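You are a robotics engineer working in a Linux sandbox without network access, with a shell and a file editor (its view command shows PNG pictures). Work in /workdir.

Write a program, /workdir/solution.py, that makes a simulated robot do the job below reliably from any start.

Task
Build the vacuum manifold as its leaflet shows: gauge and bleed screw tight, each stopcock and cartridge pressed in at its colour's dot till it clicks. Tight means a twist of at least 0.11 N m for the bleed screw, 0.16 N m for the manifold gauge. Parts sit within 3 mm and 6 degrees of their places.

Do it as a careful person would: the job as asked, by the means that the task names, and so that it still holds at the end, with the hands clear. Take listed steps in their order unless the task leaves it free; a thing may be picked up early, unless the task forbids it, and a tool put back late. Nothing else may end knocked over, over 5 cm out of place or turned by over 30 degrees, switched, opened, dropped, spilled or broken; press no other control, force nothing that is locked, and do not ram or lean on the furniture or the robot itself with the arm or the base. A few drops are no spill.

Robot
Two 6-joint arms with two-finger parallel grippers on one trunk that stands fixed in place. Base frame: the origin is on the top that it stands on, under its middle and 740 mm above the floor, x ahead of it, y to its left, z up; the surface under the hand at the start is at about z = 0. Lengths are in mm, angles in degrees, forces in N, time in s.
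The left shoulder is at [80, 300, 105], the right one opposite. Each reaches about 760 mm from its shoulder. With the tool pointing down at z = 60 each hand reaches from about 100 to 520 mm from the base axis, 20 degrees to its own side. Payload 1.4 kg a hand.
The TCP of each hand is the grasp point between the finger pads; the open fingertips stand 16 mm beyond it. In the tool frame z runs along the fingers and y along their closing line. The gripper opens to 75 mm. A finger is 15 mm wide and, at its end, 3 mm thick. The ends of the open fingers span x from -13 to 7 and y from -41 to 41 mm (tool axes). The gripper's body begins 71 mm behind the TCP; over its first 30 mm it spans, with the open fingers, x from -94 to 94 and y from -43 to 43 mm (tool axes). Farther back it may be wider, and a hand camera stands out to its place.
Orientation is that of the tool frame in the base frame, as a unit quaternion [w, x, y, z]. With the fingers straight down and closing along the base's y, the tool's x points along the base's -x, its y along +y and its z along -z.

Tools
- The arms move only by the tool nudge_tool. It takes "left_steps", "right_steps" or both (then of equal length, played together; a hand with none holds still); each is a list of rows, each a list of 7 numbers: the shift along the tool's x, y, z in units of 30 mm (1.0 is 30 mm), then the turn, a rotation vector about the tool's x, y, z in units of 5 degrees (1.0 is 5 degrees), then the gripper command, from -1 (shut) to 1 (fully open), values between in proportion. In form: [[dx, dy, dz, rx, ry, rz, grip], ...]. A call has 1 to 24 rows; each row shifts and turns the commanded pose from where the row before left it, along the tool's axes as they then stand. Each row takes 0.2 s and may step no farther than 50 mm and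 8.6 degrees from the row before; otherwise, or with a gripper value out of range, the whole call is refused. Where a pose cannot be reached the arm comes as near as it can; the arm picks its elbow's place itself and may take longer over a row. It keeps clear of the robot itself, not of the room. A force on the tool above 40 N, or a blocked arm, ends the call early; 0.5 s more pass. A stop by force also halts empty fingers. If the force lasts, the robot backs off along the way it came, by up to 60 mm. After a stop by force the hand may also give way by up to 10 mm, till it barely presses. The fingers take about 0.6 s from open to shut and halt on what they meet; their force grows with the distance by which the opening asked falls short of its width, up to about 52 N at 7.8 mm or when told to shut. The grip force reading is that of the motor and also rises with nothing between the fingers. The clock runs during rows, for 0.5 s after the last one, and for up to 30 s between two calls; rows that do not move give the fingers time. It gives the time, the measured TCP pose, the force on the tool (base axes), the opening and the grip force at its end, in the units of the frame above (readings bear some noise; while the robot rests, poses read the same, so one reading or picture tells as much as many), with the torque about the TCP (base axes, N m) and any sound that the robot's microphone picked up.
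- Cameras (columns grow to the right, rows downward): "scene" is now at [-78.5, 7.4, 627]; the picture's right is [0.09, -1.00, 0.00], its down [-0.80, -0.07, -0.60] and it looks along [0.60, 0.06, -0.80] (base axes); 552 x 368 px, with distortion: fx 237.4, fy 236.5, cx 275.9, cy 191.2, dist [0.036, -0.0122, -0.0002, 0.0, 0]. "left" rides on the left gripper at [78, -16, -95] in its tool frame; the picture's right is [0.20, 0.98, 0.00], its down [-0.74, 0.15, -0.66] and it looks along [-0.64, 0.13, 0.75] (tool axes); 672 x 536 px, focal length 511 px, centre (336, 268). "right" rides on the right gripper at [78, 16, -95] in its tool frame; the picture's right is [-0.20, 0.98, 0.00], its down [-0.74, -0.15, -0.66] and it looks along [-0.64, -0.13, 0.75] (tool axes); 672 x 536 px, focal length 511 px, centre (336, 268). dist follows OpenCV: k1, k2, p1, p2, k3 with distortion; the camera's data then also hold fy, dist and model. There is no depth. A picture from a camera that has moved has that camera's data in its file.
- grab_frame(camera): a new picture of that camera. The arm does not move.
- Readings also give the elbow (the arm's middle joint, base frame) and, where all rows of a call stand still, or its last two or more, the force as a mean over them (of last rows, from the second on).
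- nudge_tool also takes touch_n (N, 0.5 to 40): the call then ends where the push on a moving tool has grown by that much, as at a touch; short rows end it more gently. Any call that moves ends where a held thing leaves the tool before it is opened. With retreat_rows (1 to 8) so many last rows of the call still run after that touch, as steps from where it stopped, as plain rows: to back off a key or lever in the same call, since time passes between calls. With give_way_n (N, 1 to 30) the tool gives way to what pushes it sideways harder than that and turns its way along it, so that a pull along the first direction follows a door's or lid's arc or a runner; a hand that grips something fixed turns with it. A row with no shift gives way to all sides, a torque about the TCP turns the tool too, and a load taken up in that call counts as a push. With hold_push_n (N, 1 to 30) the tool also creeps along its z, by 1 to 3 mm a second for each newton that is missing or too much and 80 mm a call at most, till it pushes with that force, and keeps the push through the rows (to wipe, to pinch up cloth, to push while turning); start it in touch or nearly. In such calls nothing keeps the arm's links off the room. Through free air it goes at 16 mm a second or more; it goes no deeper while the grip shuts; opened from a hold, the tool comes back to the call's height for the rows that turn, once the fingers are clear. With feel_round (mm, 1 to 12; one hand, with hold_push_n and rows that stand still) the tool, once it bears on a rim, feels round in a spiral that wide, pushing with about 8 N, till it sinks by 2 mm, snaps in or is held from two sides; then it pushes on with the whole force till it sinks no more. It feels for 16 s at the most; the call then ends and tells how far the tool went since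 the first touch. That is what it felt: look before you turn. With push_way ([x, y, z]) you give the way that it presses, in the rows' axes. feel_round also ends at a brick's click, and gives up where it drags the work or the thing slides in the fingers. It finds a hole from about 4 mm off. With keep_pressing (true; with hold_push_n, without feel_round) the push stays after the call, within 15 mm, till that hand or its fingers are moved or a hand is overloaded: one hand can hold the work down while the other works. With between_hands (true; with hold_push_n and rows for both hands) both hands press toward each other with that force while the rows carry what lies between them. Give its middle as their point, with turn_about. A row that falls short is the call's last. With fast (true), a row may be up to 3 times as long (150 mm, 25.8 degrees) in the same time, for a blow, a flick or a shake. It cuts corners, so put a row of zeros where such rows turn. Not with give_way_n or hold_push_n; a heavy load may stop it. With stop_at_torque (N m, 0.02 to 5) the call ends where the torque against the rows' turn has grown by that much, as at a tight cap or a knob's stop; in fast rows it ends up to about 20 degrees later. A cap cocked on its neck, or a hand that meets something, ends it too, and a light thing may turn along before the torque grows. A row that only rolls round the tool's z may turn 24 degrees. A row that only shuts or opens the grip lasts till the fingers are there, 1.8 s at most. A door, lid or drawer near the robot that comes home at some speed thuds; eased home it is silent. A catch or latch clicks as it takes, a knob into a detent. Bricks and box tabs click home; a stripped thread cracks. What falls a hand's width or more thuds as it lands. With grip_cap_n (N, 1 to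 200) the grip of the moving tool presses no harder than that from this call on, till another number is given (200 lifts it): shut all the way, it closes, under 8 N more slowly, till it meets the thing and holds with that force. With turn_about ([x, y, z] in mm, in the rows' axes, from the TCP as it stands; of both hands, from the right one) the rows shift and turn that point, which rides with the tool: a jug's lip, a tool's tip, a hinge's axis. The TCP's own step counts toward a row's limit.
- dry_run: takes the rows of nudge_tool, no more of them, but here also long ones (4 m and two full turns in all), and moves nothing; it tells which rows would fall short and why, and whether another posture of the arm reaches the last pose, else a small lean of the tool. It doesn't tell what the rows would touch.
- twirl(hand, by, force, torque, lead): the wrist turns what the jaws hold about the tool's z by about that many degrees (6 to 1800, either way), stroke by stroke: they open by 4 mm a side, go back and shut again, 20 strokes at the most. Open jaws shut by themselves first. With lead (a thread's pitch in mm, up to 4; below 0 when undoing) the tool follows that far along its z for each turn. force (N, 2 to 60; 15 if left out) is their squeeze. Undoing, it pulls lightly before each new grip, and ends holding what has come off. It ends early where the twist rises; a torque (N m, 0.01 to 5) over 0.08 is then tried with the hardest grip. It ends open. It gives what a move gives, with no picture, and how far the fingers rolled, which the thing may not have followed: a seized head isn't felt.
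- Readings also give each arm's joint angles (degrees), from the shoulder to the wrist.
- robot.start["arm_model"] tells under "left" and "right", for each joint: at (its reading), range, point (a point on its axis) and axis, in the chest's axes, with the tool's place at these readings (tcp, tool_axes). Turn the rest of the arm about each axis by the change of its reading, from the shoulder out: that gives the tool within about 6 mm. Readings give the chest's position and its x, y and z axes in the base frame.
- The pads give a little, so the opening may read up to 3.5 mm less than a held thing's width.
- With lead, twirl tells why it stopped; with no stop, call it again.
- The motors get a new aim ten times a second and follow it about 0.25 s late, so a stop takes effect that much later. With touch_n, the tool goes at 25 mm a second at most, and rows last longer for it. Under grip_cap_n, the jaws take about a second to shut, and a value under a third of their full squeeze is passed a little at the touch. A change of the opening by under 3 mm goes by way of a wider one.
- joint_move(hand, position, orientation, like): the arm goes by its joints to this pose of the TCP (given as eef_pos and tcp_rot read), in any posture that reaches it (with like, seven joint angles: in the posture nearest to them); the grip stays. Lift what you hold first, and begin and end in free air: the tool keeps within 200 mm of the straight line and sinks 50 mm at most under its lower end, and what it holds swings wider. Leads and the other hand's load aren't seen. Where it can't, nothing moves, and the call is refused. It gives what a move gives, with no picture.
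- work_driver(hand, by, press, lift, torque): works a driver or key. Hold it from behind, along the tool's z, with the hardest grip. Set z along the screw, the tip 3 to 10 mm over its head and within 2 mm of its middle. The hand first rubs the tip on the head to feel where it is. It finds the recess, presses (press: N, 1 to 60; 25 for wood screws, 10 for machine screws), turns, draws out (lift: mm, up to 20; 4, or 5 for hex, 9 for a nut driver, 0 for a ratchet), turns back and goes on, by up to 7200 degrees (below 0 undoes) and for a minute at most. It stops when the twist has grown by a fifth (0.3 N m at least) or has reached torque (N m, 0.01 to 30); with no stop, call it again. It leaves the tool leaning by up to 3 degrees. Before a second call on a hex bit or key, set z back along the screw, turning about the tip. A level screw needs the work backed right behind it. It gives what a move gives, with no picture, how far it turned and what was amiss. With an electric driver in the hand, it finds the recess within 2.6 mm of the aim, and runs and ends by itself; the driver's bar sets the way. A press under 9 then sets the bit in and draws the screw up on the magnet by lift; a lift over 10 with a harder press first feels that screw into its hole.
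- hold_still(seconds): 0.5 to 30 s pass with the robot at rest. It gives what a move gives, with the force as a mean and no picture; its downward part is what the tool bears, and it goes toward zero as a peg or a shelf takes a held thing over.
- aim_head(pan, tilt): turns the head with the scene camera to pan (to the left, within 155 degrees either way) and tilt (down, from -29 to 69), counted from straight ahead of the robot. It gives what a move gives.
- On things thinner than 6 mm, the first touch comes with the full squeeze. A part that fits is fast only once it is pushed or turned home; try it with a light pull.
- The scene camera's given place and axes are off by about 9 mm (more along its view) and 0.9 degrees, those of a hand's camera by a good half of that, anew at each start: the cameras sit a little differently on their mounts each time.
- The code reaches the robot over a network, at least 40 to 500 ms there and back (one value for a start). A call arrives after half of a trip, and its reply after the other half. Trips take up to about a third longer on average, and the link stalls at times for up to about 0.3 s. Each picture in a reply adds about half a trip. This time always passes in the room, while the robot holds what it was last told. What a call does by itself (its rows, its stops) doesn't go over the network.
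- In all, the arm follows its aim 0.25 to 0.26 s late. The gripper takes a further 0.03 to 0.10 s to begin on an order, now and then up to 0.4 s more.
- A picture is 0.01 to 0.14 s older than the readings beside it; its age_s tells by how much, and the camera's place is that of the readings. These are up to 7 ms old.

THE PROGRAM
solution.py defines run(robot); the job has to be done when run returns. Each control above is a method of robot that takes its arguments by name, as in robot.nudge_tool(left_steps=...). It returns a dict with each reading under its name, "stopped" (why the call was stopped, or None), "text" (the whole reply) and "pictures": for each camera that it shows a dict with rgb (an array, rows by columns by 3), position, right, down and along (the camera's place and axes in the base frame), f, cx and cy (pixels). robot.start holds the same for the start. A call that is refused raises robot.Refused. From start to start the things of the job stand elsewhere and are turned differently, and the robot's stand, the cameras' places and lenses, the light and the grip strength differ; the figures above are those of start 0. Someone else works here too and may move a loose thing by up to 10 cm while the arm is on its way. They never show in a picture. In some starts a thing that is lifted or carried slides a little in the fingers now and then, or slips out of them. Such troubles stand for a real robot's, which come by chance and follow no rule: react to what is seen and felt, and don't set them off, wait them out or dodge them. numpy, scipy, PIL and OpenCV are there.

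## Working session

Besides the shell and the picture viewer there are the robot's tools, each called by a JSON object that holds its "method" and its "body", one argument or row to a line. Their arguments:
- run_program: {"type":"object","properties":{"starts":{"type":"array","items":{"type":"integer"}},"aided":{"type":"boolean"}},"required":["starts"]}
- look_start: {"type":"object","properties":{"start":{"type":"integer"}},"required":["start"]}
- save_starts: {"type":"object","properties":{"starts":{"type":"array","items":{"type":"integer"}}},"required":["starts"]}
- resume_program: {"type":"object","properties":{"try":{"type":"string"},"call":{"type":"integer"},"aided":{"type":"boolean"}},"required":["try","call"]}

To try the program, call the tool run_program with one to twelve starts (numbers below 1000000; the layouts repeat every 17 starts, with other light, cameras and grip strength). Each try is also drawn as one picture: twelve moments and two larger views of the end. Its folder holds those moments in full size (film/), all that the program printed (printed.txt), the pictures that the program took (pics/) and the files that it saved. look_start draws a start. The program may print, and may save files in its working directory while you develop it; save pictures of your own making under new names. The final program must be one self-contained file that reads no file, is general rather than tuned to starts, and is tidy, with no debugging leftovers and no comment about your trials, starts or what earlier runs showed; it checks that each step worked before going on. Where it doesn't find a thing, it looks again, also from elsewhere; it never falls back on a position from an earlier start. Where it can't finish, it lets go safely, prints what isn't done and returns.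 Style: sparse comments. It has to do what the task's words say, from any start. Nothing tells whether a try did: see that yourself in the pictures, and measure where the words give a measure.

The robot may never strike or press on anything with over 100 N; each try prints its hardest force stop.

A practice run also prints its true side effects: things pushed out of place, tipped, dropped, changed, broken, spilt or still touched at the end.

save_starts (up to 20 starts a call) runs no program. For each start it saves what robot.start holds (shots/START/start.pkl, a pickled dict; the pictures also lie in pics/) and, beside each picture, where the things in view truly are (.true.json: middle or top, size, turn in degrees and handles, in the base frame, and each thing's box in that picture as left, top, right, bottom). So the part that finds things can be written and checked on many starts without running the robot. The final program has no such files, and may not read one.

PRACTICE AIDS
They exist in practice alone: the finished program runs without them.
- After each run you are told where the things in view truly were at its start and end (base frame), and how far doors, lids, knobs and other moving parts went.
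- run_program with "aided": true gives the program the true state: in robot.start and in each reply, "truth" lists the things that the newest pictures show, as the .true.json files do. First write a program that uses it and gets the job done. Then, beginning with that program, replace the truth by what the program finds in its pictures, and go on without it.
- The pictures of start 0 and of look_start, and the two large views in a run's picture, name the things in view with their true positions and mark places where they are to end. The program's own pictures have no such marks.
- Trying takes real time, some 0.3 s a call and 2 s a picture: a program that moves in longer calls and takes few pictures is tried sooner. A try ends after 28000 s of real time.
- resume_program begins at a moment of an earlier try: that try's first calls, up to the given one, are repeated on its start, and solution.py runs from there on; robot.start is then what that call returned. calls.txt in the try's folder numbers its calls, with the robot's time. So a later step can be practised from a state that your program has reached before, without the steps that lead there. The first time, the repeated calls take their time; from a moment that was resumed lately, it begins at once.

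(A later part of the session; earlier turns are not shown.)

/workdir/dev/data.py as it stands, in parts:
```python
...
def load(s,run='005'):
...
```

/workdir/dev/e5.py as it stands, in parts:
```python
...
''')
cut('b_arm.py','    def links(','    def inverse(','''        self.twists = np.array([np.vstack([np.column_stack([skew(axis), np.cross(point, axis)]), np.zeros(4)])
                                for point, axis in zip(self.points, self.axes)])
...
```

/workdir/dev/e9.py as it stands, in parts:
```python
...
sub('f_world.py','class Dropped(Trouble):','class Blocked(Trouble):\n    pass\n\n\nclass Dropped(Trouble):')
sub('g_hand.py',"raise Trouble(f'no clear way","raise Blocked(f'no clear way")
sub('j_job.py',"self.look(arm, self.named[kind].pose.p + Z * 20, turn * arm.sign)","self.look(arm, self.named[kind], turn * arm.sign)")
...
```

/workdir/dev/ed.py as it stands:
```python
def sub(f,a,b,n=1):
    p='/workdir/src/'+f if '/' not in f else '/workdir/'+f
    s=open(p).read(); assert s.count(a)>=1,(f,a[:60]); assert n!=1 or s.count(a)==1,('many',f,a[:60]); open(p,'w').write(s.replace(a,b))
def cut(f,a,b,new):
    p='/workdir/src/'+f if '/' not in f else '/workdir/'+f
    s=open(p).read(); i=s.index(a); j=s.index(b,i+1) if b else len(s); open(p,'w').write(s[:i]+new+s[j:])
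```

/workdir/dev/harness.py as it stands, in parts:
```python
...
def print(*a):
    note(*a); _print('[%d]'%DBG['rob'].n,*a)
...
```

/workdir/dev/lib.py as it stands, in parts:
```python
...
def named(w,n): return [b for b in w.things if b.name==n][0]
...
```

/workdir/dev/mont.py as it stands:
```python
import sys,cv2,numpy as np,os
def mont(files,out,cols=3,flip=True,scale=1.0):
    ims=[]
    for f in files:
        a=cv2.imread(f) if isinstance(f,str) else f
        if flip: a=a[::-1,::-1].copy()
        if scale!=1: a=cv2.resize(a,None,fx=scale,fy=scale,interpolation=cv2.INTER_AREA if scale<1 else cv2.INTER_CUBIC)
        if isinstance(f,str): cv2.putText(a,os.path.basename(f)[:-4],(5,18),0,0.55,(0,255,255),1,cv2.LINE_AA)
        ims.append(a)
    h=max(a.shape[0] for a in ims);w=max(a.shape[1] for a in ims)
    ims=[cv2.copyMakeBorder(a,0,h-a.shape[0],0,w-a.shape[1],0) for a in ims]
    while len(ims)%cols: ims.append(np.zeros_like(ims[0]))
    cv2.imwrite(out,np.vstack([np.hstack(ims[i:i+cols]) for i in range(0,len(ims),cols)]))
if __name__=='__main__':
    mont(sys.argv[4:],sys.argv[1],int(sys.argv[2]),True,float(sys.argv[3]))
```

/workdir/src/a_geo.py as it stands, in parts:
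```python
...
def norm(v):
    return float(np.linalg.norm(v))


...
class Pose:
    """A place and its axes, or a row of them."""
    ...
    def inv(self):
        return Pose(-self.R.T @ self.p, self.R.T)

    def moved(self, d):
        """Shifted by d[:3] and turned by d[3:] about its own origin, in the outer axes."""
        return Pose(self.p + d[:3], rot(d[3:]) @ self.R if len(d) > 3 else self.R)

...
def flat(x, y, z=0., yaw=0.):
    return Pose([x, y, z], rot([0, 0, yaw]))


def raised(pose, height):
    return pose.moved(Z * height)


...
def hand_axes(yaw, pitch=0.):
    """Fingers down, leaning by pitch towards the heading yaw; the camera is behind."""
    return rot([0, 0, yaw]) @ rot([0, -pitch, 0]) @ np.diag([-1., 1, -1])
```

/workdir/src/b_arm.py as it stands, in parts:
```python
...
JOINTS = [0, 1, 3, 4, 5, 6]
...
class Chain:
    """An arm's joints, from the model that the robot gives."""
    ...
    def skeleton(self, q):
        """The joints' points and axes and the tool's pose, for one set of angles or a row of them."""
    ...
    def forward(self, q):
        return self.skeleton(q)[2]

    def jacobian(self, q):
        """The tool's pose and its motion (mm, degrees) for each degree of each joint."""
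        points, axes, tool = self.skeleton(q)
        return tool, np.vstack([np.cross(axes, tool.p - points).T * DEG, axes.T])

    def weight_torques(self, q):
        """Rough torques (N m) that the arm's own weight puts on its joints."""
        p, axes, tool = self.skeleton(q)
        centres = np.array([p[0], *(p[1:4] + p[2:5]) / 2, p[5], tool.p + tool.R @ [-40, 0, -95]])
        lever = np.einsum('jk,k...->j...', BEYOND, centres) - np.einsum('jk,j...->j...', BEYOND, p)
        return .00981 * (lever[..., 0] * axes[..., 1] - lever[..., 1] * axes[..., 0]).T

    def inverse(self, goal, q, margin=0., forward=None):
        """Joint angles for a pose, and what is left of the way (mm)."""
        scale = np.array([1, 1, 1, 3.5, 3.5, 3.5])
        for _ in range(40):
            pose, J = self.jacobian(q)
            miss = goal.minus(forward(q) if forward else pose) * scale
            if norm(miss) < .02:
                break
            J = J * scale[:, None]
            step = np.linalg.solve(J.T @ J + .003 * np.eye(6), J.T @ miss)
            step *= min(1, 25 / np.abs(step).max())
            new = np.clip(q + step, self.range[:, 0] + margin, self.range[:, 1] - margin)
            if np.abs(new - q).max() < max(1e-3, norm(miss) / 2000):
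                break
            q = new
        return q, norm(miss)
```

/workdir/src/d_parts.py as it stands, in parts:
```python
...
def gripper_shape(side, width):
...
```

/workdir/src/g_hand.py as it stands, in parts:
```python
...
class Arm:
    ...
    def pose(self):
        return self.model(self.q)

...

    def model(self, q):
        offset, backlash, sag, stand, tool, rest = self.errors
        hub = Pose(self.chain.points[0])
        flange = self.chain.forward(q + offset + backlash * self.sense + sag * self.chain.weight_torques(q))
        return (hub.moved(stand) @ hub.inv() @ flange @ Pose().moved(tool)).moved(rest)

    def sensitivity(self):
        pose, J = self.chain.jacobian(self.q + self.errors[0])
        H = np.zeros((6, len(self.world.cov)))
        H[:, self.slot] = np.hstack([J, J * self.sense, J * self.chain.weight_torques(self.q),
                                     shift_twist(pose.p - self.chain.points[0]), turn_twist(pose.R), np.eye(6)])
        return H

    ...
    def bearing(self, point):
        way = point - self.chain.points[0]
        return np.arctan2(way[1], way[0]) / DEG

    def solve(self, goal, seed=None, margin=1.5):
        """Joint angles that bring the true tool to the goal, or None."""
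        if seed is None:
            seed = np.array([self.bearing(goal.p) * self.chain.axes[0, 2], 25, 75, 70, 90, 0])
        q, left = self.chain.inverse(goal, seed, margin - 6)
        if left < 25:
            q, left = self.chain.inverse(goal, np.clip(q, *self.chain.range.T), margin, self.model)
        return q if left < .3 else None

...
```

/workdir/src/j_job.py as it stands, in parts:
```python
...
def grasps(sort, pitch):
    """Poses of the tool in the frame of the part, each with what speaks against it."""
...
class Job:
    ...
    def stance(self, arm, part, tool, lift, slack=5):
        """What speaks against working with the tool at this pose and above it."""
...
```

```bash
cd /workdir; for s in 8 15; do echo "--- $s"; awk '/== chamber/,0' runs/017_start$s/notes.txt | cut -c1-220 | head -60; done
```

```text
--- 8
== chamber call 170 822s cpu 137
  [171] plan right cost 32 [ 6.6 -0.  70.4] [-0.5  0.  -0.9]
  [173] the right arm cannot reach [516. -41.  98.]; trying again
  [174] plan right cost 32 [ 6.6 -0.  70.4] [-0.5  0.  -0.9]
  [174] the right arm cannot reach [516. -41.  98.]; trying again
  [175] plan right cost 32 [ 6.6 -0.  70.4] [-0.5  0.  -0.9]
  [175] the right arm cannot reach [516. -41.  98.]; trying again
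  [176] plan right cost 32 [ 6.6 -0.  70.4] [-0.5  0.  -0.9]
  [176] the right arm cannot reach [516. -41.  98.]; trying again
  [176] Traceback (most recent call last):
  File "solution.py", line 1829, in run
    job.do(step)
    ~~~~~~^^^^^^
  File "solution.py", line 1736, in do
    raise Trouble(f'the {step.part} could not be fitted')
<run_path>.Trouble: the chamber could not be fitted

  [176] ENDED Trouble('the chamber could not be fitted')
== end call 179 864s cpu 150
--- 15
== chamber call 166 833s cpu 140
  [167] plan right cost 22 [ 5.6 -0.  71.5] [-0.3  0.  -0.9]
  [172] pic 172 chamber 0.85 n178 s34 BAD; lid 0.99 n68 s34 BAD
  [172] the right arm cannot reach [458.  29.  90.]; trying again
  [175] plan right cost 24 [ 6.1 -0.  71. ] [-0.4  0.  -0.9]
  [185] before grip [ 0.7  1.3  0.1  0.1 -0.  -0.1]
  [188] in hand [ 0.1 -0.1  0.9  0.3 -0.1 -0.4] 57.8
  [188] route 145 -5.4
  [191] pic 191 insert 0.93 n192 s33 BAD
  [198] hover [-0.6 -0.5  0.1 -0.1  0.1  0.4] [1.1, 1.4, -2.5] 
  [199] down [1.4 1.7 0.1 0.1 0.2 0. ] [-0.6, 0.0, -3.4] 
  [200] pressed 4 [ 1.  -0.6 -0.5 -0.1 -0.   0.1] [0.4, -0.4, 0.8] 
  [204] pic 204 lid 0.53 n80 s1 BAD
  [204] left at [ 1.   0.4 -0.2 -0.3  0.3  0.2] True
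== lid call 204 964s cpu 160
  [205] plan left cost 25 [-4.1  0.  25.5] [ 0.1  0.  -1. ]
  [207] route 31 6.6
  [210] pic 210 base 0.51 n27 s12 BAD
  [213] before grip [ 0.1 -0.3 -0.1  0.1 -0.1 -0.2]
  [216] pic 216 base 0.41 n31 s1 BAD
  [216] in hand [-0.3  0.1  0.3  0.1 -0.2 -0. ] 57.8
  [216] route 75 2.5
  [217] <nudge_tool> stopped in row 7 (left hand): the held thing left the tool; the commanded pose is now the measured one
  [217] ^
  File "solution.py", line 1635, in install
    helpers = self.carry(arm, parent, seat, step.depth, attempt > 0 or part.kind in MAJOR)
  File "solution.py", line 1514, in carry
    arm.travel(self.above(arm, parent, seat, depth + 20))
    ~~~~~~~~~~^^^^^^^^^^^^^^^^^^^^^^^^^^^^^^^^^^^^^^^^^^^
  File "solution.py", line 1219, in travel
    self.follow(self.paced(self.route(q, margin), speed))
    ~~~~~~~~~~~^^^^^^^^^^^^^^^^^^^^^^^^^^^^^^^^^^^^^^^^^^
  File "solution.py", line 1114, in follow
    return self.command(aims + aims[-1:], **options)
           ~~~~~~~~~~~~^^^^^^^^^^^^^^^^^^^^^^^^^^^^^
  File "solution.py", line 1102, in command
    return self.send(rows, **options)
           ~~~~~~~~~^^^^^^^^^^^^^^^^^
  File "solution.py", line 1085, in send
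    raise Dropped(f'the {self.held.name} slipped out of the {self.side} hand')
<run_path>.Dropped: the lid slipped out of the left hand

  [217] ENDED Dropped('the lid slipped out of the left hand')
== end call 220 1013s cpu 167
```

```bash
cd /workdir; for s in 16 2; do echo "--- $s"; awk '/== insert/,/== vial 1/' runs/017_start$s/notes.txt | cut -c1-170 | head -50; done; grep -c "hover" runs/017*/notes.txt
```

```text
--- 16
== insert call 37 371s cpu 89
  [38] plan left cost 11 [-3.   0.  25.5] [ 0.  0. -1.]
  [44] before grip [ 0.1  0.2  0.4  0.2  0.1 -0.2]
  [47] in hand [ 0.1  0.   0.   0.2  0.1 -0.2] 31.3
  [51] REFUSED joint_move it found no way there; nothing moved
  [55] hover [ 1.   1.4 -0.5  0.  -0.1  0.1] [-1.9, 0.2, -1.5] 
  [56] <nudge_tool> left hand out of reach, approached as far as the arm can: row 5 (row 5: the arm would meet the other arm; short by 5.0 mm and 1.0 degrees)
  [57] down [-3.3 -3.3  8.2 -6.5  1.7  0.1] [-0.8, 0.2, -0.8] 
  [58] pressed 3.5 [-1.1 -4.8  8.8 -7.7  1.6  0.1] [-1.0, 0.6, -1.0] 
  [60] <nudge_tool> left hand out of reach, approached as far as the arm can: row 1 (row 1: joint 4 at its end (1 is at the shoulder); short by 4.0 mm and 1.0 degrees)
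  [63] <nudge_tool> left hand out of reach, approached as far as the arm can: row 1 (row 1: joint 4 at its end (1 is at the shoulder); short by 6.0 mm and 8.0 degrees)
  [68] hover [-4.1 -4.7  1.8 -9.3 -0.1  1. ] [1.2, -0.6, -0.4] 
  [69] <nudge_tool> left hand out of reach, approached as far as the arm can: row 23 (row 23: the arm would meet the other arm; short by 7.0 mm and 0.0 degrees)
  [70] down [-8.1 -6.5  9.6 -8.5 -0.9  1.2] [-2.3, 0.2, 1.8] 
  [71] pressed 3.5 [-8.6 -5.5 11.1 -8.7 -0.9  1.1] [0.3, 0.6, -0.3] 
  [75] pic 75 base 0.78 n236 s172 BAD; lid 0.89 n188 s171 BAD; left tray 0.83 n122 s157 BAD; chamber 0.20 n79 s124 BAD; insert 0.69 n129 s84 BAD
  [77] hover [-8.2 -3.2  7.1 -8.  -0.9  1. ] [-0.2, -0.5, 0.3] 
  [79] down [-8.5 -0.   7.6 -7.8 -1.1  0.9] [2.4, -0.8, 0.4] 
  [80] pressed 3.5 [-9.4 -4.2  9.5 -8.7 -0.8  0.8] [-0.2, 0.2, 0.2] 
  [83] pic 83 base 0.83 n100 s102 BAD; insert 0.80 n107 s44 BAD
  [84] pic 84 base 0.79 n236 s177 BAD; lid 0.26 n141 s198 BAD; left tray 0.76 n107 s241 BAD; chamber 0.26 n74 s152 BAD; insert 0.67 n114 s129 BAD
  [86] hover [-8.9 -4.2  7.2 -8.2 -1.3  1. ] [0.9, 0.4, -0.8] 
  [88] down [-6.7 -6.1  6.6 -8.7 -0.9  1.3] [-2.2, 0.1, 1.4] 
  [89] pressed 3.5 [-7.6 -6.7  6.9 -8.9 -0.8  1. ] [-0.1, -0.9, 1.1] 
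  [92] pic 92 base 0.46 n48 s68 BAD; insert 0.77 n101 s81 BAD
  [93] pic 93 base 0.77 n234 s219 BAD; lid 0.14 n153 s205 BAD; left tray 0.75 n107 s258 BAD; chamber 0.33 n62 s170 BAD; insert 0.67 n123 s130 BAD
  [95] hover [-7.8 -3.2  6.9 -8.2 -1.2  1. ] [1.0, -0.8, -0.3] 
  [97] down [-8.9 -1.4  7.1 -8.4 -1.   1. ] [2.0, -1.3, 0.0] 
  [98] pressed 3.5 [-9.7 -5.1  7.5 -9.1 -0.7  0.9] [-0.7, 0.7, 0.2] 
  [101] pic 101 base 0.40 n51 s100 BAD; insert 0.77 n104 s72 BAD
  [102] pic 102 base 0.79 n239 s233 BAD; lid 0.16 n134 s215 BAD; left tray 0.73 n103 s255 BAD; chamber 0.27 n70 s188 BAD; insert 0.64 n101 s164 BAD
  [104] hover [-9.2 -3.7  6.  -8.2 -1.3  1.3] [1.2, -1.0, -0.7] 
  [105] <nudge_tool> left hand out of reach, approached as far as the arm can: row 20 (row 20: the arm would meet the other arm; short by 3.0 mm and 1.0 degrees)
  [106] <nudge_tool> left hand out of reach, approached as far as the arm can: row 2 (row 2: the arm would meet the other arm; short by 5.0 mm and 0.0 degrees)
  [106] down [-7.1 -2.  13.1 -1.4 -0.1  1.1] [-0.5, 1.1, 0.0] 
  [107] <nudge_tool> left hand out of reach, approached as far as the arm can: row 1 (row 1: the arm would meet the other arm; short by 14.0 mm and 1.0 degrees)
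  [107] pressed 3.5 [-7.  -1.9 13.1 -1.4 -0.1  1.1] [0.2, -0.4, 0.0] 
  [110] pic 110 base 0.51 n58 s107 BAD; insert 0.75 n101 s93 BAD
  [111] pic 111 base 0.79 n232 s205 BAD; lid 0.15 n121 s217 BAD; left tray 0.76 n106 s242 BAD; chamber 0.39 n53 s187 BAD; insert 0.70 n125 s173 BAD
  [113] hover [-5.6  2.3  1.  -0.3  0.4  1.1] [1.5, -0.5, -0.6] 
  [115] down [-7.6  4.2  4.3 -1.   0.4  1.2] [0.9, -0.7, 0.1] 
  [116] pressed 3.5 [-7.4  3.   3.8 -1.3  0.3  1.3] [0.5, 0.2, 0.2] 
  [118] pressed 4 [-7.9  2.5  4.  -1.1  0.2  1.5] [-0.8, 1.2, -0.3] 
  [119] pressed 8 [-7.7  2.1  2.7 -1.3  0.2  1.5] [-0.8, 0.0, 3.2] 
  [119] the insert does not go home; trying again
  [126] pic 126 base 0.56 n62 s138 BAD
  [127] <nudge_tool> right hand out of reach, approached as far as the arm can: row 12 (row 12: the arm would meet the other arm; short by 7.0 mm and 0.0 degrees)
  [127] REFUSED joint_move it found no way there; nothing moved
  [131] hover [ 1.2 -0.   0.8  0.2 -0.   0.1] [-0.9, 0.9, -0.3] 
  [133] down [-0.5  0.7  0.2 -0.2  0.2  0.2] [1.8, -0.7, 1.3] 
--- 2
== insert call 34 381s cpu 88
  [35] plan left cost 11 [-3.   0.  25.5] [ 0.  0. -1.]
  [41] before grip [-0.5 -0.5 -0.7 -0.  -0.  -0. ]
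  [44] in hand [-1.3  0.1 -1.9  0.   0.1  0. ] 31.1
  [55] <nudge_tool> left hand out of reach, approached as far as the arm can: row 1 (row 1: the arm would meet the other arm; short by 5.0 mm and 2.0 degrees)
  [55] hover [ 0.1  5.  10.3  6.  -0.9  0.6] [0.3, -0.2, -1.4] 
  [56] <nudge_tool> left hand out of reach, approached as far as the arm can: row 1 (row 1: the arm would meet the other arm; short by 10.0 mm and 6.0 degrees)
  [57] down [-3.3  2.7 24.8 -0.   0.7  0.6] [1.1, -0.9, -0.1] 
  [58] <nudge_tool> left hand out of reach, approached as far as the arm can: row 1 (row 1: the arm would meet the other arm; short by 21.0 mm and 1.0 degrees)
  [58] pressed 3.5 [-3.3  2.7 24.8 -0.   0.8  0.6] [0.8, -0.5, -1.0] 
  [59] <nudge_tool> left hand out of reach, approached as far as the arm can: row 1 (row 1: the arm would meet the other arm; short by 16.0 mm and 2.0 degrees)
  [60] <nudge_tool> left hand out of reach, approached as far as the arm can: row 1 (row 1: the arm would meet the other arm; short by 11.0 mm and 0.0 degrees)
  [64] hover [-0.9 -2.5  6.2 -6.  -0.9  0.8] [1.3, -0.7, 0.0] 
  [65] <nudge_tool> left hand out of reach, approached as far as the arm can: row 16 (row 16: the arm would meet the other arm; short by 8.0 mm and 0.0 degrees)
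  [66] <nudge_tool> left hand out of reach, approached as far as the arm can: row 14 (row 14: the arm would meet the other arm; short by 5.0 mm and 1.0 degrees)
  [66] down [-6.1 -0.4 12.6 -0.3  1.2  0.6] [-1.3, 0.9, -0.9] 
  [67] pressed 3.5 [-8.5 -2.6 21.4 -1.   2.1  0.6] [-0.3, -0.4, -0.7] 
  [68] <nudge_tool> left hand out of reach, approached as far as the arm can: row 1 (row 1: the arm would meet the other arm; short by 6.0 mm and 0.0 degrees)
  [69] <nudge_tool> left hand out of reach, approached as far as the arm can: row 1 (row 1: the arm would meet the other arm; short by 4.0 mm and 1.0 degrees)
  [71] pic 71 base 0.82 n175 s43 BAD; lid 0.84 n160 s49 BAD
  [72] <nudge_tool> left hand out of reach, approached as far as the arm can: row 1 (row 1: the arm would meet the other arm; short by 16.0 mm and 5.0 degrees)
  [73] <nudge_tool> left hand out of reach, approached as far as the arm can: row 1 (row 1: the arm would meet the other arm; short by 26.0 mm and 8.0 degrees)
  [73] hover [-21.6  -0.3  18.4   5.    6.    1. ] [-1.5, 1.3, -0.4] 
  [74] <nudge_tool> left hand out of reach, approached as far as the arm can: row 1 (row 1: the arm would meet the other arm; short by 27.0 mm and 8.0 degrees)
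  [75] <nudge_tool> left hand out of reach, approached as far as the arm can: row 2 (row 2: the arm would meet the other arm; short by 4.0 mm and 1.0 degrees)
  [75] down [-18.4  -2.7  33.1  -1.1   4.4   1.3] [-0.1, 1.5, -0.5] 
  [76] <nudge_tool> left hand out of reach, approached as far as the arm can: row 1 (row 1: the arm would meet the other arm; short by 34.0 mm and 1.0 degrees)
  [76] pressed 3.5 [-18.3  -2.6  33.1  -1.1   4.4   1.3] [-0.6, 0.5, -2.5] 
  [80] pic 80 chamber 0.38 n244 s4 BAD; lid 0.95 n145 s57 BAD
  [82] hover [-24.1  -3.7   1.7  -1.2   5.    0.9] [0.6, -0.6, 0.2] 
  [84] down [-33.1  -4.7  11.5  -1.5   6.4   1.4] [-1.4, 1.3, 3.1] 
  [85] pressed 3.5 [-26.2   0.1  16.8  -0.8   5.6   1.5] [-1.1, -0.1, -1.2] 
  [87] <nudge_tool> left hand out of reach, approached as far as the arm can: row 5 (row 5: the arm would meet the other arm; short by 6.0 mm and 1.0 degrees)
  [89] pic 89 chamber 0.38 n242 s9 BAD; base 0.79 n194 s34 BAD; lid 0.97 n187 s109 BAD; insert 0.67 n51 s33 BAD
  [92] <nudge_tool> left hand out of reach, approached as far as the arm can: row 2 (row 2: joint 4 at its end (1 is at the shoulder); short by 12.0 mm and 3.0 degrees)
  [93] hover [-74.8   3.   32.5   3.8  17.5   3.5] [1.0, -1.1, 0.2] 
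  [94] <nudge_tool> left hand out of reach, approached as far as the arm can: row 2 (row 2: joint 4 at its end (1 is at the shoulder); short by 10.0 mm and 2.0 degrees)
  [96] down [-90.1   6.8  52.1   5.9  19.6   4.3] [-0.1, -1.0, -0.6] 
  [97] <nudge_tool> left hand out of reach, approached as far as the arm can: row 1 (row 1: the arm would meet the other arm; short by 6.0 mm and 0.0 degrees)
  [97] pressed 3.5 [-79.4   6.6  79.2   6.6  19.2   4.4] [0.2, 0.7, -1.0] 
  [98] <nudge_tool> left hand out of reach, approached as far as the arm can: row 2 (row 2: joint 4 at its end (1 is at the shoulder); short by 20.0 mm and 5.0 degrees)
  [99] <nudge_tool> left hand out of reach, approached as far as the arm can: row 1 (row 1: joint 4 at its end (1 is at the shoulder); short by 9.0 mm and 4.0 degrees)
  [101] pic 101 base 0.77 n52 s72 BAD; insert 0.68 n86 s49 BAD
  [102] pic 102 lid 0.99 n283 s217 BAD; base 0.77 n225 s100 BAD; insert 0.45 n21 s21 BAD; insert 0.54 n23 s13 BAD; insert 0.54 n23 s3 BAD
  [103] <nudge_tool> left hand out of reach, approached as far as the arm can: row 1 (row 1: joint 4 at its end (1 is at the shoulder); short by 27.0 mm and 7.0 degrees)
  [108] hover [-63.9  13.9  38.1   4.9  12.1   3.7] [-0.3, 1.1, 0.1] 
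  [110] <nudge_tool> left hand out of reach, approached as far as the arm can: row 10 (row 10: the arm would meet the other arm; short by 4.0 mm and 1.0 degrees)
  [111] down [-63.4  19.3  39.7   8.7  12.7   3.8] [-1.5, 0.8, -0.4] 
  [112] <nudge_tool> left hand out of reach, approached as far as the arm can: row 1 (row 1: the arm would meet the other arm; short by 8.0 mm and 0.0 degrees)
  [112] pressed 3.5 [-60.5  19.9  55.3   8.6  12.7   3.8] [0.1, 1.3, -1.3] 
runs/017_start11/notes.txt:14
runs/017_start15/notes.txt:10
runs/017_start16/notes.txt:41
runs/017_start2/notes.txt:20
runs/017_start5/notes.txt:17
runs/017_start6/notes.txt:24
runs/017_start8/notes.txt:11
runs/017_start9/notes.txt:40
```

```bash
cd /workdir; cat dev/lib.py | head -60; cat dev/ed.py; grep -h "out of reach" runs/01[1-7]*/notes.txt | sed 's/.*(row [0-9]*: //; s/; short.*//' | sort | uniq -c; grep -c "meet the other" runs/01[1-7]*/notes.txt
```

```text
import glob,pickle,sys,time,json
sys.path.insert(0,'/workdir/dev')
from mont import mont
for _f in sorted(glob.glob('/workdir/src/*.py')): exec(compile(open(_f).read(),_f,'exec'))
np.set_printoptions(precision=2,suppress=True,linewidth=200)
def loadw(run,n):
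    r=glob.glob(f'/workdir/runs/{run}*')[0]
    class U(pickle.Unpickler):
        def persistent_load(s,i): return None
        def find_class(s,m,k): return globals()[k] if k in globals() and not m.startswith(('numpy','builtins')) else super().find_class(m,k)
    w,d=U(open(f'{r}/w{int(n):04d}.pkl','rb')).load()
    pic=Picture.__new__(Picture); pic.__dict__.update(d); pic.rgb=cv2.imdecode(d['rgb'],1).astype(np.float32)
    return w,pic
def named(w,n): return [b for b in w.things if b.name==n][0]
def side_view(pic,pose,half=22,z0=-6,z1=50,k=9):
    """rectify onto the plane through the axis facing the camera"""
    e=unit((pose.inv()@pic.pose.p)*[1,1,0]); t=np.cross(Z,e)
    xs,zs=np.meshgrid(np.arange(-half,half,1/k),np.arange(z1,z0,-1/k))
    a=lookup(pic.rgb,pic.project(pose@(xs[...,None]*t+zs[...,None]*Z)))
    a=(255*(a/255)**.7).astype(np.uint8)[:,:,::-1].copy()
    for z in range(-5,z1,5):
        y=int((z1-z)*k); cv2.line(a,(0,y),(14,y),(0,255,0),1); cv2.putText(a,str(z),(16,y+4),0,.4,(0,255,255))
    for x in range(-20,21,5): cv2.line(a,(int((x+half)*k),a.shape[0]-10),(int((x+half)*k),a.shape[0]),(0,255,0),1)
    return a
def note(*a): print('   ',*a)
def sub(f,a,b,n=1):
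    p='/workdir/src/'+f if '/' not in f else '/workdir/'+f
    s=open(p).read(); assert s.count(a)>=1,(f,a[:60]); assert n!=1 or s.count(a)==1,('many',f,a[:60]); open(p,'w').write(s.replace(a,b))
def cut(f,a,b,new):
    p='/workdir/src/'+f if '/' not in f else '/workdir/'+f
    s=open(p).read(); i=s.index(a); j=s.index(b,i+1) if b else len(s); open(p,'w').write(s[:i]+new+s[j:])
     11 joint 4 at its end (1 is at the shoulder)
     29 the arm would meet the other arm
runs/011_start1/notes.txt:0
runs/011_start2/notes.txt:0
runs/011_start3/notes.txt:0
runs/011_start4/notes.txt:0
runs/011_start5/notes.txt:0
runs/011_start6/notes.txt:0
runs/012_start3/notes.txt:0
runs/013_start3/notes.txt:0
runs/014_start3/notes.txt:0
runs/015_start0/notes.txt:0
runs/015_start1/notes.txt:1
runs/015_start3/notes.txt:0
runs/015_start4/notes.txt:0
runs/017_start11/notes.txt:0
runs/017_start15/notes.txt:1
runs/017_start16/notes.txt:6
runs/017_start2/notes.txt:20
runs/017_start5/notes.txt:1
runs/017_start6/notes.txt:0
runs/017_start8/notes.txt:0
runs/017_start9/notes.txt:0
```

```bash
cd /workdir; grep -h -B1 -A1 "meet the other" runs/015_start1/notes.txt runs/017_start15/notes.txt runs/017_start5/notes.txt | cut -c1-200; cat > dev/m1.py <<'E'
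import sys; sys.path.insert(0,'/workdir/dev')
from lib import *
st=pickle.load(open('/workdir/shots/0/start.pkl','rb'))
ch={s:Chain(st,s) for s in('left','right')}
print(ch['left'].points, ch['left'].tool.p)
def pts(side,q):
    j,_,tool=ch[side].skeleton(q)
    segs={'fore':(j[2],j[3]),'w1':(j[3],j[4]),'w2':(j[4],j[5]),'w3':(j[5],tool@(-100*Z))}
    out={k:a+(b-a)*np.linspace(0,1,12)[:,None] for k,(a,b) in segs.items()}
    out['hand']=tool@gripper_shape(side,40).skin
    return out,tool
rows=[]
for r in sorted(glob.glob('/workdir/runs/01[57]*')):
    log,A,F=pickle.load(open(r+'/log.pkl','rb'))
    for n,name,k,rep in log:
        if name!='nudge_tool': continue
        (L,tl),(R,tr)=(pts(s,np.array(rep[s+'_joint angles'])[JOINTS]) for s in('left','right'))
        if norm(tl.p-tr.p)>400: continue
        d={(a,b):np.linalg.norm(L[a][:,None]-R[b],axis=2).min() for a in L for b in R}
        m=min(d,key=lambda k:d[k]-35*(k[0]!='hand')-35*(k[1]!='hand'))
        v=d[m]-35*(m[0]!='hand')-35*(m[1]!='hand')
        rows.append((v,r[-11:],n,m,round(d['hand','hand']),'meet the other' in rep['text']))
rows.sort()
print('flagged',[(round(v),r,n,m[0]+'/'+m[1],h) for v,r,n,m,h,f in rows if f][::2])
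print('free',[(round(v),r[-3:],n,m[0]+'/'+m[1],h) for v,r,n,m,h,f in rows if not f and r[-2:] not in('t2','16')][:60:3])
E
python dev/m1.py
```

```text
  [49] in hand [ 0.1 -0.   0.4  0.   0.1  0. ] 31.1
  [53] <nudge_tool> right hand out of reach, approached as far as the arm can: row 13 (row 13: the arm would meet the other arm; short by 10.0 mm and 6.0 degrees)
  [53] REFUSED joint_move it found no way there; nothing moved
--
  [50] route 145 -8.4
  [51] <nudge_tool> left hand out of reach, approached as far as the arm can: row 4 (row 4: the arm would meet the other arm; short by 19.0 mm and 3.0 degrees)
  [57] hover [ 0.1 -0.6  1.3 -0.1 -0.2  0.1] [-1.4, -1.4, -1.0] 
--
  [47] in hand [ 0.2  0.1 -0.2  0.1 -0.  -0.1] 31.3
  [51] <nudge_tool> right hand out of reach, approached as far as the arm can: row 10 (row 10: the arm would meet the other arm; short by 14.0 mm and 3.0 degrees)
  [51] REFUSED joint_move it found no way there; nothing moved
[[ 59.8 299.9  64. ]
 [ 79.8 299.7 104.9]
 [192.9 298.7 343.5]
 [445.  296.5 351.4]
 [483.5 296.2 276.9]
 [443.5 296.3 242.1]] [397.8 295.2 111.7]
flagged [(11, '/017_start2', 72, 'w1/hand', 38), (12, '/017_start2', 74, 'w1/hand', 38), (12, '/017_start2', 76, 'w1/hand', 38), (13, '/017_start2', 112, 'w1/hand', 51), (14, '/017_start2', 59, 'w1/hand', 36), (14, '/017_start2', 56, 'w1/hand', 36), (15, '/017_start2', 60, 'w1/hand', 37), (16, '017_start16', 106, 'w1/hand', 28), (16, '017_start16', 127, 'w1/hand', 28), (18, '017_start16', 105, 'w1/hand', 29), (18, '/017_start2', 110, 'w1/hand', 62), (19, '/017_start5', 51, 'fore/hand', 28), (22, '/017_start2', 129, 'w1/hand', 65), (24, '017_start16', 56, 'fore/hand', 33), (46, '017_start15', 51, 'hand/w1', 63)]
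free [(14, 'rt4', 359, 'hand/hand', 14), (19, 'rt4', 351, 'hand/hand', 19), (20, 'rt8', 59, 'hand/hand', 20), (20, 'rt8', 60, 'hand/hand', 20), (23, 'rt5', 58, 'fore/hand', 37), (24, 'rt8', 57, 'hand/hand', 24), (24, 'rt4', 353, 'hand/hand', 24), (25, 'rt5', 61, 'fore/hand', 38), (25, 'rt4', 346, 'hand/hand', 25), (26, 'rt5', 53, 'fore/hand', 34), (27, 't15', 59, 'hand/hand', 27), (28, 't15', 62, 'hand/hand', 28), (31, 'rt4', 335, 'hand/hand', 31), (32, 'rt0', 72, 'hand/hand', 32), (32, 't15', 192, 'hand/hand', 32), (32, 'rt6', 240, 'hand/hand', 32), (33, 'rt6', 242, 'hand/hand', 33), (33, 'rt9', 64, 'w1/hand', 34), (34, 'rt4', 340, 'hand/hand', 34), (34, 'rt4', 343, 'hand/hand', 34)]
```

```bash
cd /workdir; cat >> dev/lib.py <<'E'
def loadck(run,name):
    r=glob.glob(f'/workdir/runs/{run}*')[0]
    class U(pickle.Unpickler):
        def persistent_load(s,i): return None
        def find_class(s,m,k): return globals()[k] if k in globals() and not m.startswith(('numpy','builtins')) else super().find_class(m,k)
    return U(open(f'{r}/ck_{name}.pkl','rb')).load()[0]
E
cat > dev/m2.py <<'E'
import sys; sys.path.insert(0,'/workdir/dev')
from lib import *
for run,ck in (('017_start8','chamber'),('017_start8','end'),('017_start15','chamber')):
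  job=loadck(run,ck); c=job.named['chamber']; b=job.named['base']
  print(run,c.pose.p,c.pose.yaw,b.pose.p,b.pose.yaw, job.right.chain.range.T, job.right.errors[0])
  seat=b.pose@flat(0,0,11)
  for arm in job.world.arms:
    for pitch in (20,25,30,35,40,45,50):
        for tool,cost in grasps('chamber',pitch):
            s=job.stance(arm,c,c.pose@tool,30); p=job.stance(arm,c,seat@tool,28,9)
            if s+p<1e3:
                q=arm.solve(c.pose@tool); q2=arm.solve(raised(c.pose@tool,30))
                print(arm.side,pitch,tool.p.round(),'%.0f %.0f %.0f'%(cost,s,p),q.round(),q2.round())
E
python dev/m2.py
```

```text
017_start8 [516.26 -33.98  -0.01] -92.57475919652286 [299.86 -27.49  -0.07] -91.25346106743464 [[-148.  -88.    2.  -88.    2. -118.]
 [ 173.  118.  175.   88.  178.  118.]] [ 0.12 -0.05  0.47  4.08  0.93 -3.45]
left 40 [-52.   0.  69.] 25 37 10 [ 24.  54.  41.  67.  53. -64.] [ 24.  58.  26.  78.  53. -64.]
left 45 [-8.  0. 69.] 15 24 9 [ 27.  56.  40.  60.  50. -58.] [ 27.  60.  24.  72.  50. -59.]
left 45 [-33.   0.  69.] 21 31 10 [ 25.  52.  46.  60.  49. -62.] [ 25.  55.  35.  69.  49. -62.]
left 45 [-53.   0.  69.] 26 46 10 [ 23.  50.  49.  60.  48. -64.] [ 23.  52.  39.  68.  48. -64.]
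left 50 [-8.  0. 68.] 17 26 10 [ 26.  52.  50.  52.  45. -58.] [ 26.  53.  40.  60.  45. -58.]
left 50 [-33.   0.  68.] 23 37 10 [ 23.  49.  54.  53.  44. -61.] [ 23.  50.  45.  60.  44. -61.]
left 50 [-53.   0.  68.] 28 59 10 [ 21.  48.  56.  54.  43. -64.] [ 21.  49.  48.  61.  43. -64.]
right 25 [31. -0. 71.] 15 13 8 [ 25.  48.  47.  68.  66. -57.] [ 25.  51.  35.  77.  66. -57.]
right 25 [51. -0. 71.] 20 12 8 [ 22.  45.  52.  67.  66. -59.] [ 22.  47.  42.  75.  66. -59.]
right 30 [ 7. -0. 70.] 10 14 8 [ 26.  48.  48.  63.  62. -54.] [ 26.  51.  37.  73.  62. -54.]
right 30 [32. -0. 70.] 16 13 9 [ 23.  45.  54.  62.  61. -57.] [ 23.  46.  45.  70.  61. -57.]
right 30 [52. -0. 70.] 21 13 9 [ 21.  42.  58.  62.  61. -60.] [ 21.  44.  49.  70.  61. -60.]
right 35 [ 7. -0. 70.] 12 14 9 [ 24.  45.  56.  57.  57. -55.] [ 24.  46.  47.  65.  57. -55.]
right 35 [32. -0. 70.] 18 13 9 [ 21.  42.  60.  57.  57. -58.] [ 21.  43.  52.  64.  57. -58.]
right 35 [52. -0. 70.] 23 13 9 [ 19.  40.  63.  57.  56. -60.] [ 19.  41.  56.  65.  56. -60.]
right 40 [ 7. -0. 69.] 13 14 9 [ 23.  42.  62.  51.  53. -55.] [ 23.  42.  55.  59.  53. -55.]
right 40 [32. -0. 69.] 20 13 10 [ 20.  40.  66.  52.  52. -58.] [ 20.  40.  59.  59.  52. -58.]
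right 40 [52. -0. 69.] 25 13 10 [ 17.  38.  68.  53.  51. -61.] [ 17.  38.  61.  60.  51. -61.]
right 45 [ 8. -0. 69.] 15 14 10 [ 21.  40.  68.  46.  48. -54.] [ 21.  40.  61.  52.  48. -54.]
right 45 [33. -0. 69.] 21 14 10 [ 18.  38.  71.  47.  47. -58.] [ 18.  38.  64.  54.  47. -58.]
right 45 [53. -0. 69.] 26 13 10 [ 16.  37.  72.  48.  46. -61.] [ 16.  36.  66.  55.  46. -61.]
right 50 [ 8. -0. 68.] 17 14 10 [ 20.  38.  73.  40.  43. -54.] [ 20.  37.  67.  46.  43. -54.]
right 50 [33. -0. 68.] 23 14 10 [ 17.  36.  75.  42.  42. -57.] [ 17.  36.  70.  48.  42. -57.]
right 50 [53. -0. 68.] 28 13 17 [ 14.  36.  76.  44.  41. -61.] [ 14.  35.  71.  50.  41. -61.]
017_start8 [516.26 -33.98  -0.01] -92.57475919652286 [299.86 -27.49  -0.07] -91.25346106743464 [[-148.  -88.    2.  -88.    2. -118.]
 [ 173.  118.  175.   88.  178.  118.]] [ 0.12 -0.05  0.47  4.08  0.93 -3.45]
left 40 [-52.   0.  69.] 25 37 10 [ 24.  53.  42.  66.  54. -64.] [ 24.  58.  27.  77.  54. -64.]
left 45 [-8.  0. 69.] 15 24 9 [ 27.  55.  41.  60.  50. -58.] [ 27.  60.  25.  71.  50. -58.]
left 45 [-33.   0.  69.] 21 31 10 [ 25.  52.  46.  59.  49. -62.] [ 25.  54.  35.  68.  49. -62.]
left 45 [-53.   0.  69.] 26 46 10 [ 23.  50.  50.  60.  49. -64.] [ 23.  52.  40.  68.  49. -64.]
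left 50 [-8.  0. 68.] 17 26 10 [ 26.  52.  50.  52.  46. -57.] [ 26.  53.  41.  60.  46. -57.]
left 50 [-33.   0.  68.] 23 36 10 [ 23.  49.  54.  52.  45. -61.] [ 23.  50.  46.  60.  45. -61.]
left 50 [-53.   0.  68.] 28 59 10 [ 21.  48.  56.  54.  44. -64.] [ 21.  48.  49.  61.  44. -64.]
right 25 [31. -0. 71.] 15 13 8 [ 25.  48.  47.  68.  66. -57.] [ 25.  51.  35.  77.  66. -57.]
right 25 [51. -0. 71.] 20 12 8 [ 22.  45.  52.  67.  66. -59.] [ 22.  47.  42.  75.  66. -59.]
right 30 [ 7. -0. 70.] 10 14 8 [ 26.  48.  48.  63.  62. -54.] [ 26.  51.  37.  73.  62. -54.]
right 30 [32. -0. 70.] 16 13 9 [ 23.  45.  54.  62.  61. -57.] [ 23.  46.  45.  70.  61. -57.]
right 30 [52. -0. 70.] 21 13 9 [ 21.  42.  58.  62.  61. -60.] [ 21.  44.  49.  70.  61. -60.]
right 35 [ 7. -0. 70.] 12 14 9 [ 24.  45.  56.  57.  57. -55.] [ 24.  46.  47.  65.  57. -55.]
right 35 [32. -0. 70.] 18 13 9 [ 21.  42.  60.  57.  57. -58.] [ 21.  43.  52.  64.  57. -58.]
right 35 [52. -0. 70.] 23 13 9 [ 19.  40.  63.  57.  56. -60.] [ 19.  41.  56.  65.  56. -60.]
right 40 [ 7. -0. 69.] 13 14 9 [ 23.  42.  62.  51.  53. -55.] [ 23.  42.  55.  59.  53. -55.]
right 40 [32. -0. 69.] 20 13 10 [ 20.  40.  66.  52.  52. -58.] [ 20.  40.  59.  59.  52. -58.]
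right 40 [52. -0. 69.] 25 13 10 [ 17.  38.  68.  53.  51. -61.] [ 17.  38.  61.  60.  51. -61.]
right 45 [ 8. -0. 69.] 15 14 10 [ 21.  40.  68.  46.  48. -54.] [ 21.  40.  61.  52.  48. -54.]
right 45 [33. -0. 69.] 21 14 10 [ 18.  38.  71.  47.  47. -58.] [ 18.  38.  64.  54.  47. -58.]
right 45 [53. -0. 69.] 26 13 10 [ 16.  37.  72.  48.  46. -61.] [ 16.  36.  66.  55.  46. -61.]
right 50 [ 8. -0. 68.] 17 14 10 [ 20.  38.  73.  40.  43. -54.] [ 20.  37.  67.  46.  43. -54.]
right 50 [33. -0. 68.] 23 14 10 [ 17.  36.  75.  42.  42. -57.] [ 17.  36.  70.  48.  42. -57.]
right 50 [53. -0. 68.] 28 13 17 [ 14.  36.  76.  44.  41. -61.] [ 14.  35.  71.  50.  41. -61.]
017_start15 [456.03  31.69   0.03] -96.54455954094188 [258.42  25.89  -0.04] -90.45385414481335 [[-148.  -88.    2.  -88.    2. -118.]
 [ 173.  118.  175.   88.  178.  118.]] [-0.29  0.46  0.49  4.92 -0.79  4.05]
left 20 [-6.  0. 71.] 7 10 7 [ 32.  46.  51.  74.  71. -62.] [ 32.  48.  40.  83.  71. -62.]
left 20 [-31.   0.  71.] 13 9 8 [ 29.  43.  56.  73.  71. -65.] [ 29.  44.  47.  81.  71. -65.]
left 20 [-51.   0.  71.] 18 10 8 [ 26.  41.  60.  73.  71. -68.] [ 26.  42.  51.  80.  71. -68.]
left 25 [-6.  0. 71.] 8 10 8 [ 30.  43.  57.  70.  67. -63.] [ 30.  44.  48.  78.  66. -63.]
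left 25 [-31.   0.  71.] 15 10 8 [ 27.  41.  61.  69.  66. -66.] [ 27.  41.  53.  77.  66. -66.]
left 25 [-51.   0.  71.] 20 10 8 [ 25.  39.  64.  70.  66. -69.] [ 25.  40.  56.  77.  66. -69.]
left 30 [-7.  0. 70.] 10 10 8 [ 28.  41.  62.  66.  62. -64.] [ 28.  41.  54.  73.  62. -64.]
left 30 [-32.   0.  70.] 16 11 9 [ 25.  39.  65.  66.  61. -67.] [ 25.  39.  57.  73.  61. -67.]
left 30 [-52.   0.  70.] 21 11 9 [ 23.  37.  67.  67.  61. -70.] [ 23.  38.  60.  74.  61. -70.]
left 35 [-7.  0. 70.] 12 11 9 [ 26.  39.  67.  62.  57. -65.] [ 26.  39.  59.  69.  57. -65.]
left 35 [-32.   0.  70.] 18 11 9 [ 23.  37.  69.  63.  56. -68.] [ 23.  37.  62.  70.  56. -68.]
left 35 [-52.   0.  70.] 23 11 9 [ 21.  36.  70.  64.  56. -71.] [ 21.  36.  63.  71.  56. -71.]
left 40 [-7.  0. 69.] 13 11 9 [ 25.  37.  71.  58.  52. -65.] [ 25.  37.  64.  64.  52. -65.]
left 40 [-32.   0.  69.] 20 12 9 [ 22.  36.  72.  60.  51. -69.] [ 22.  36.  66.  66.  51. -69.]
left 40 [-52.   0.  69.] 25 12 10 [ 19.  35.  73.  61.  51. -72.] [ 19.  35.  67.  68.  51. -72.]
left 45 [-8.  0. 69.] 15 12 9 [ 23.  36.  75.  54.  47. -66.] [ 23.  35.  69.  60.  47. -66.]
left 45 [-33.   0.  69.] 21 12 10 [ 20.  35.  76.  56.  46. -70.] [ 20.  35.  70.  63.  46. -70.]
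left 45 [-53.   0.  69.] 26 12 10 [ 17.  35.  76.  59.  45. -73.] [ 17.  34.  70.  65.  45. -73.]
left 50 [-8.  0. 68.] 17 12 10 [ 22.  35.  78.  50.  42. -66.] [ 22.  34.  73.  56.  42. -66.]
left 50 [-33.   0.  68.] 23 13 10 [ 18.  34.  79.  53.  41. -71.] [ 18.  34.  73.  60.  41. -71.]
left 50 [-53.   0.  68.] 28 13 11 [ 16.  34.  79.  57.  40. -74.] [ 16.  34.  73.  63.  40. -74.]Traceback (most recent call last):
  File "/workdir/dev/m2.py", line 13, in <module>
    print(arm.side,pitch,tool.p.round(),'%.0f %.0f %.0f'%(cost,s,p),q.round(),q2.round())
                                                                              ^^^^^^^^
AttributeError: 'NoneType' object has no attribute 'round'
```

```bash
cd /workdir; cat > dev/m3.py <<'E'
import sys; sys.path.insert(0,'/workdir/dev')
from lib import *
job=loadck('017_start8','end'); c=job.named['chamber']; arm=job.right
R=hand_axes(180,30); 
for tool,cost in grasps('chamber',30):
    if abs(tool.p[0]-7)<1:
        for h in range(0,40,4):
            g=raised(c.pose@tool,h)
            seed = np.array([arm.bearing(g.p) * arm.chain.axes[0, 2], 25, 75, 70, 90, 0])
            print(h,arm.solve(g),arm.chain.inverse(g,seed,-4.5))
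rng=np.random.default_rng(0); n=0; bad=[]; t=time.time()
while n<1500:
    q=rng.uniform([-30,-20,10,-20,30,-110],[80,80,140,86,150,110]); g=arm.model(q)
    if not(10<g.p[2]<260 and g.R[2,2]<-.5 and 150<g.p[0]<560): continue
    n+=1
    s=arm.solve(g)
    if s is None: bad.append(q)
print(len(bad),n,time.time()-t); print(np.array(bad[:12]).round())
E
python dev/m3.py
```

```text
0 [ 25.65  48.05  48.45  63.44  62.03 -54.29] (array([ 25.27,  54.84,  37.32,  72.75,  63.75, -58.62]), 0.008945805316938928)
4 [ 25.65  48.24  47.18  64.51  62.03 -54.29] (array([ 25.27,  55.31,  35.49,  74.09,  63.75, -58.62]), 0.013365537487935841)
8 [ 25.64  48.47  45.85  65.61  62.03 -54.3 ] (array([ 25.27,  55.9 ,  33.44,  75.56,  63.75, -58.62]), 0.00023680337588426694)
12 [ 25.64  48.75  44.44  66.75  62.03 -54.3 ] (array([ 25.27,  56.62,  31.14,  77.14,  63.75, -58.62]), 0.0005238355959658107)
16 [ 25.63  49.06  42.95  67.93  62.03 -54.31] (array([ 25.27,  57.53,  28.44,  78.93,  63.75, -58.62]), 0.0014330895203121285)
20 [ 25.63  49.43  41.35  69.16  62.03 -54.31] (array([ 25.27,  58.77,  25.08,  81.05,  63.75, -58.62]), 0.006975562722596174)
24 [ 25.62  49.86  39.64  70.45  62.03 -54.32] (array([ 25.27,  60.84,  20.02,  84.04,  63.75, -58.62]), 0.00690993461686944)
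28 None (array([ 25.27,  64.83,  11.03,  88.96,  63.75, -58.59]), 0.8725503889710654)
32 [ 25.61  50.96  35.75  73.25  62.02 -54.33] (array([ 25.27,  60.91,  18.23,  85.69,  63.75, -58.59]), 3.4877928546503347)
36 [ 25.61  51.66  33.48  74.81  62.02 -54.33] (array([ 25.27,  54.17,  31.09,  79.08,  63.76, -58.44]), 4.5603316363359285)
73 1500 16.166109561920166
[[  17.   39.   26.   79.  112.   71.]
 [  44.   56.   24.   46.   80.   25.]
 [   6.   38.   23.   86.  108.   -8.]
 [  68.   61.   28.   77.   79.   91.]
 [  72.   52.   20.   80.   77.   28.]
 [  47.   36.   70.   83.  128. -108.]
 [  47.   65.   22.   37.   83.  -35.]
 [  43.   67.   23.   62.  125.   40.]
 [  58.   50.   31.   36.   87.   18.]
 [  74.   55.   34.   84.  145.  -79.]
 [ -18.   39.   34.   82.  124.   37.]
 [ -26.   37.   76.   77.   39.  103.]]
```

```bash
cd /workdir; cp -r src old/src_4; cat > dev/p2.py <<'E'
import sys; sys.path.insert(0,'/workdir/dev')
from ed import *
cut('b_arm.py','    def inverse(self','        scale =','''    def inverse(self, goal, q, margin, offset, forward=None):
        """Joint readings for a pose if the joints lie offset from them, and what is left of the way (mm)."""
''')
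sub('b_arm.py','pose, J = self.jacobian(q)\n            miss','pose, J = self.jacobian(q + offset)\n            miss')
cut('g_hand.py','    def model(self','    def sensitivity','''    def stand(self):
        hub = Pose(self.chain.points[0])
        return hub.moved(self.errors[3]) @ hub.inv()

    def offset(self, q):
        return self.errors[0] + self.errors[1] * self.sense + self.errors[2] * self.chain.weight_torques(q)

    def model(self, q):
        return (self.stand() @ self.chain.forward(q + self.offset(q)) @ Pose().moved(self.errors[4])).moved(self.errors[5])

''')
cut('g_hand.py','        q, left = self.chain.inverse(goal, seed','        return q if left','''        q, left = self.chain.inverse(self.stand().inv() @ goal, seed, margin - 2, self.offset(seed))
        if left < 15:
            q, left = self.chain.inverse(goal, np.clip(q, *self.chain.range.T), margin, self.offset(q), self.model)
''')
E
python dev/p2.py; sed -i 's/,arm.chain.inverse(g,seed,-4.5))/)/' dev/m3.py; python dev/m3.py; grep -n "inverse(" src/*.py
```

```text
0 [ 25.65  48.04  48.45  63.44  62.03 -54.29]
4 [ 25.65  48.24  47.19  64.51  62.03 -54.29]
8 [ 25.64  48.47  45.86  65.61  62.03 -54.3 ]
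12 [ 25.64  48.74  44.45  66.75  62.03 -54.3 ]
16 [ 25.63  49.06  42.95  67.93  62.03 -54.31]
20 [ 25.63  49.43  41.35  69.16  62.03 -54.31]
24 [ 25.62  49.86  39.64  70.45  62.03 -54.32]
28 [ 25.62  50.36  37.78  71.81  62.03 -54.32]
32 [ 25.61  50.95  35.75  73.25  62.02 -54.33]
36 [ 25.61  51.66  33.49  74.81  62.02 -54.33]
11 1500 14.663094520568848
[[  25.   55.   28.   78.   38.   62.]
 [  26.   58.   17.   85.   47.   35.]
 [ -26.   37.   76.   77.   39.  103.]
 [   1.   47.   59.   72.  132. -101.]
 [  29.   66.   25.   85.   35.  104.]
 [ -11.   48.   35.   82.   48.   66.]
 [  59.   40.   63.   82.   36.   82.]
 [  58.   60.   49.   81.  147. -106.]
 [   1.   61.   55.   83.   42.   72.]
 [  42.   46.   45.   79.  132.  -86.]
 [  46.   44.   57.   71.   45.   97.]]
src/b_arm.py:48:    def inverse(self, goal, q, margin, offset, forward=None):
src/g_hand.py:104:        q, left = self.chain.inverse(self.stand().inv() @ goal, seed, margin - 2, self.offset(seed))
src/g_hand.py:106:            q, left = self.chain.inverse(goal, np.clip(q, *self.chain.range.T), margin, self.offset(q), self.model)
```

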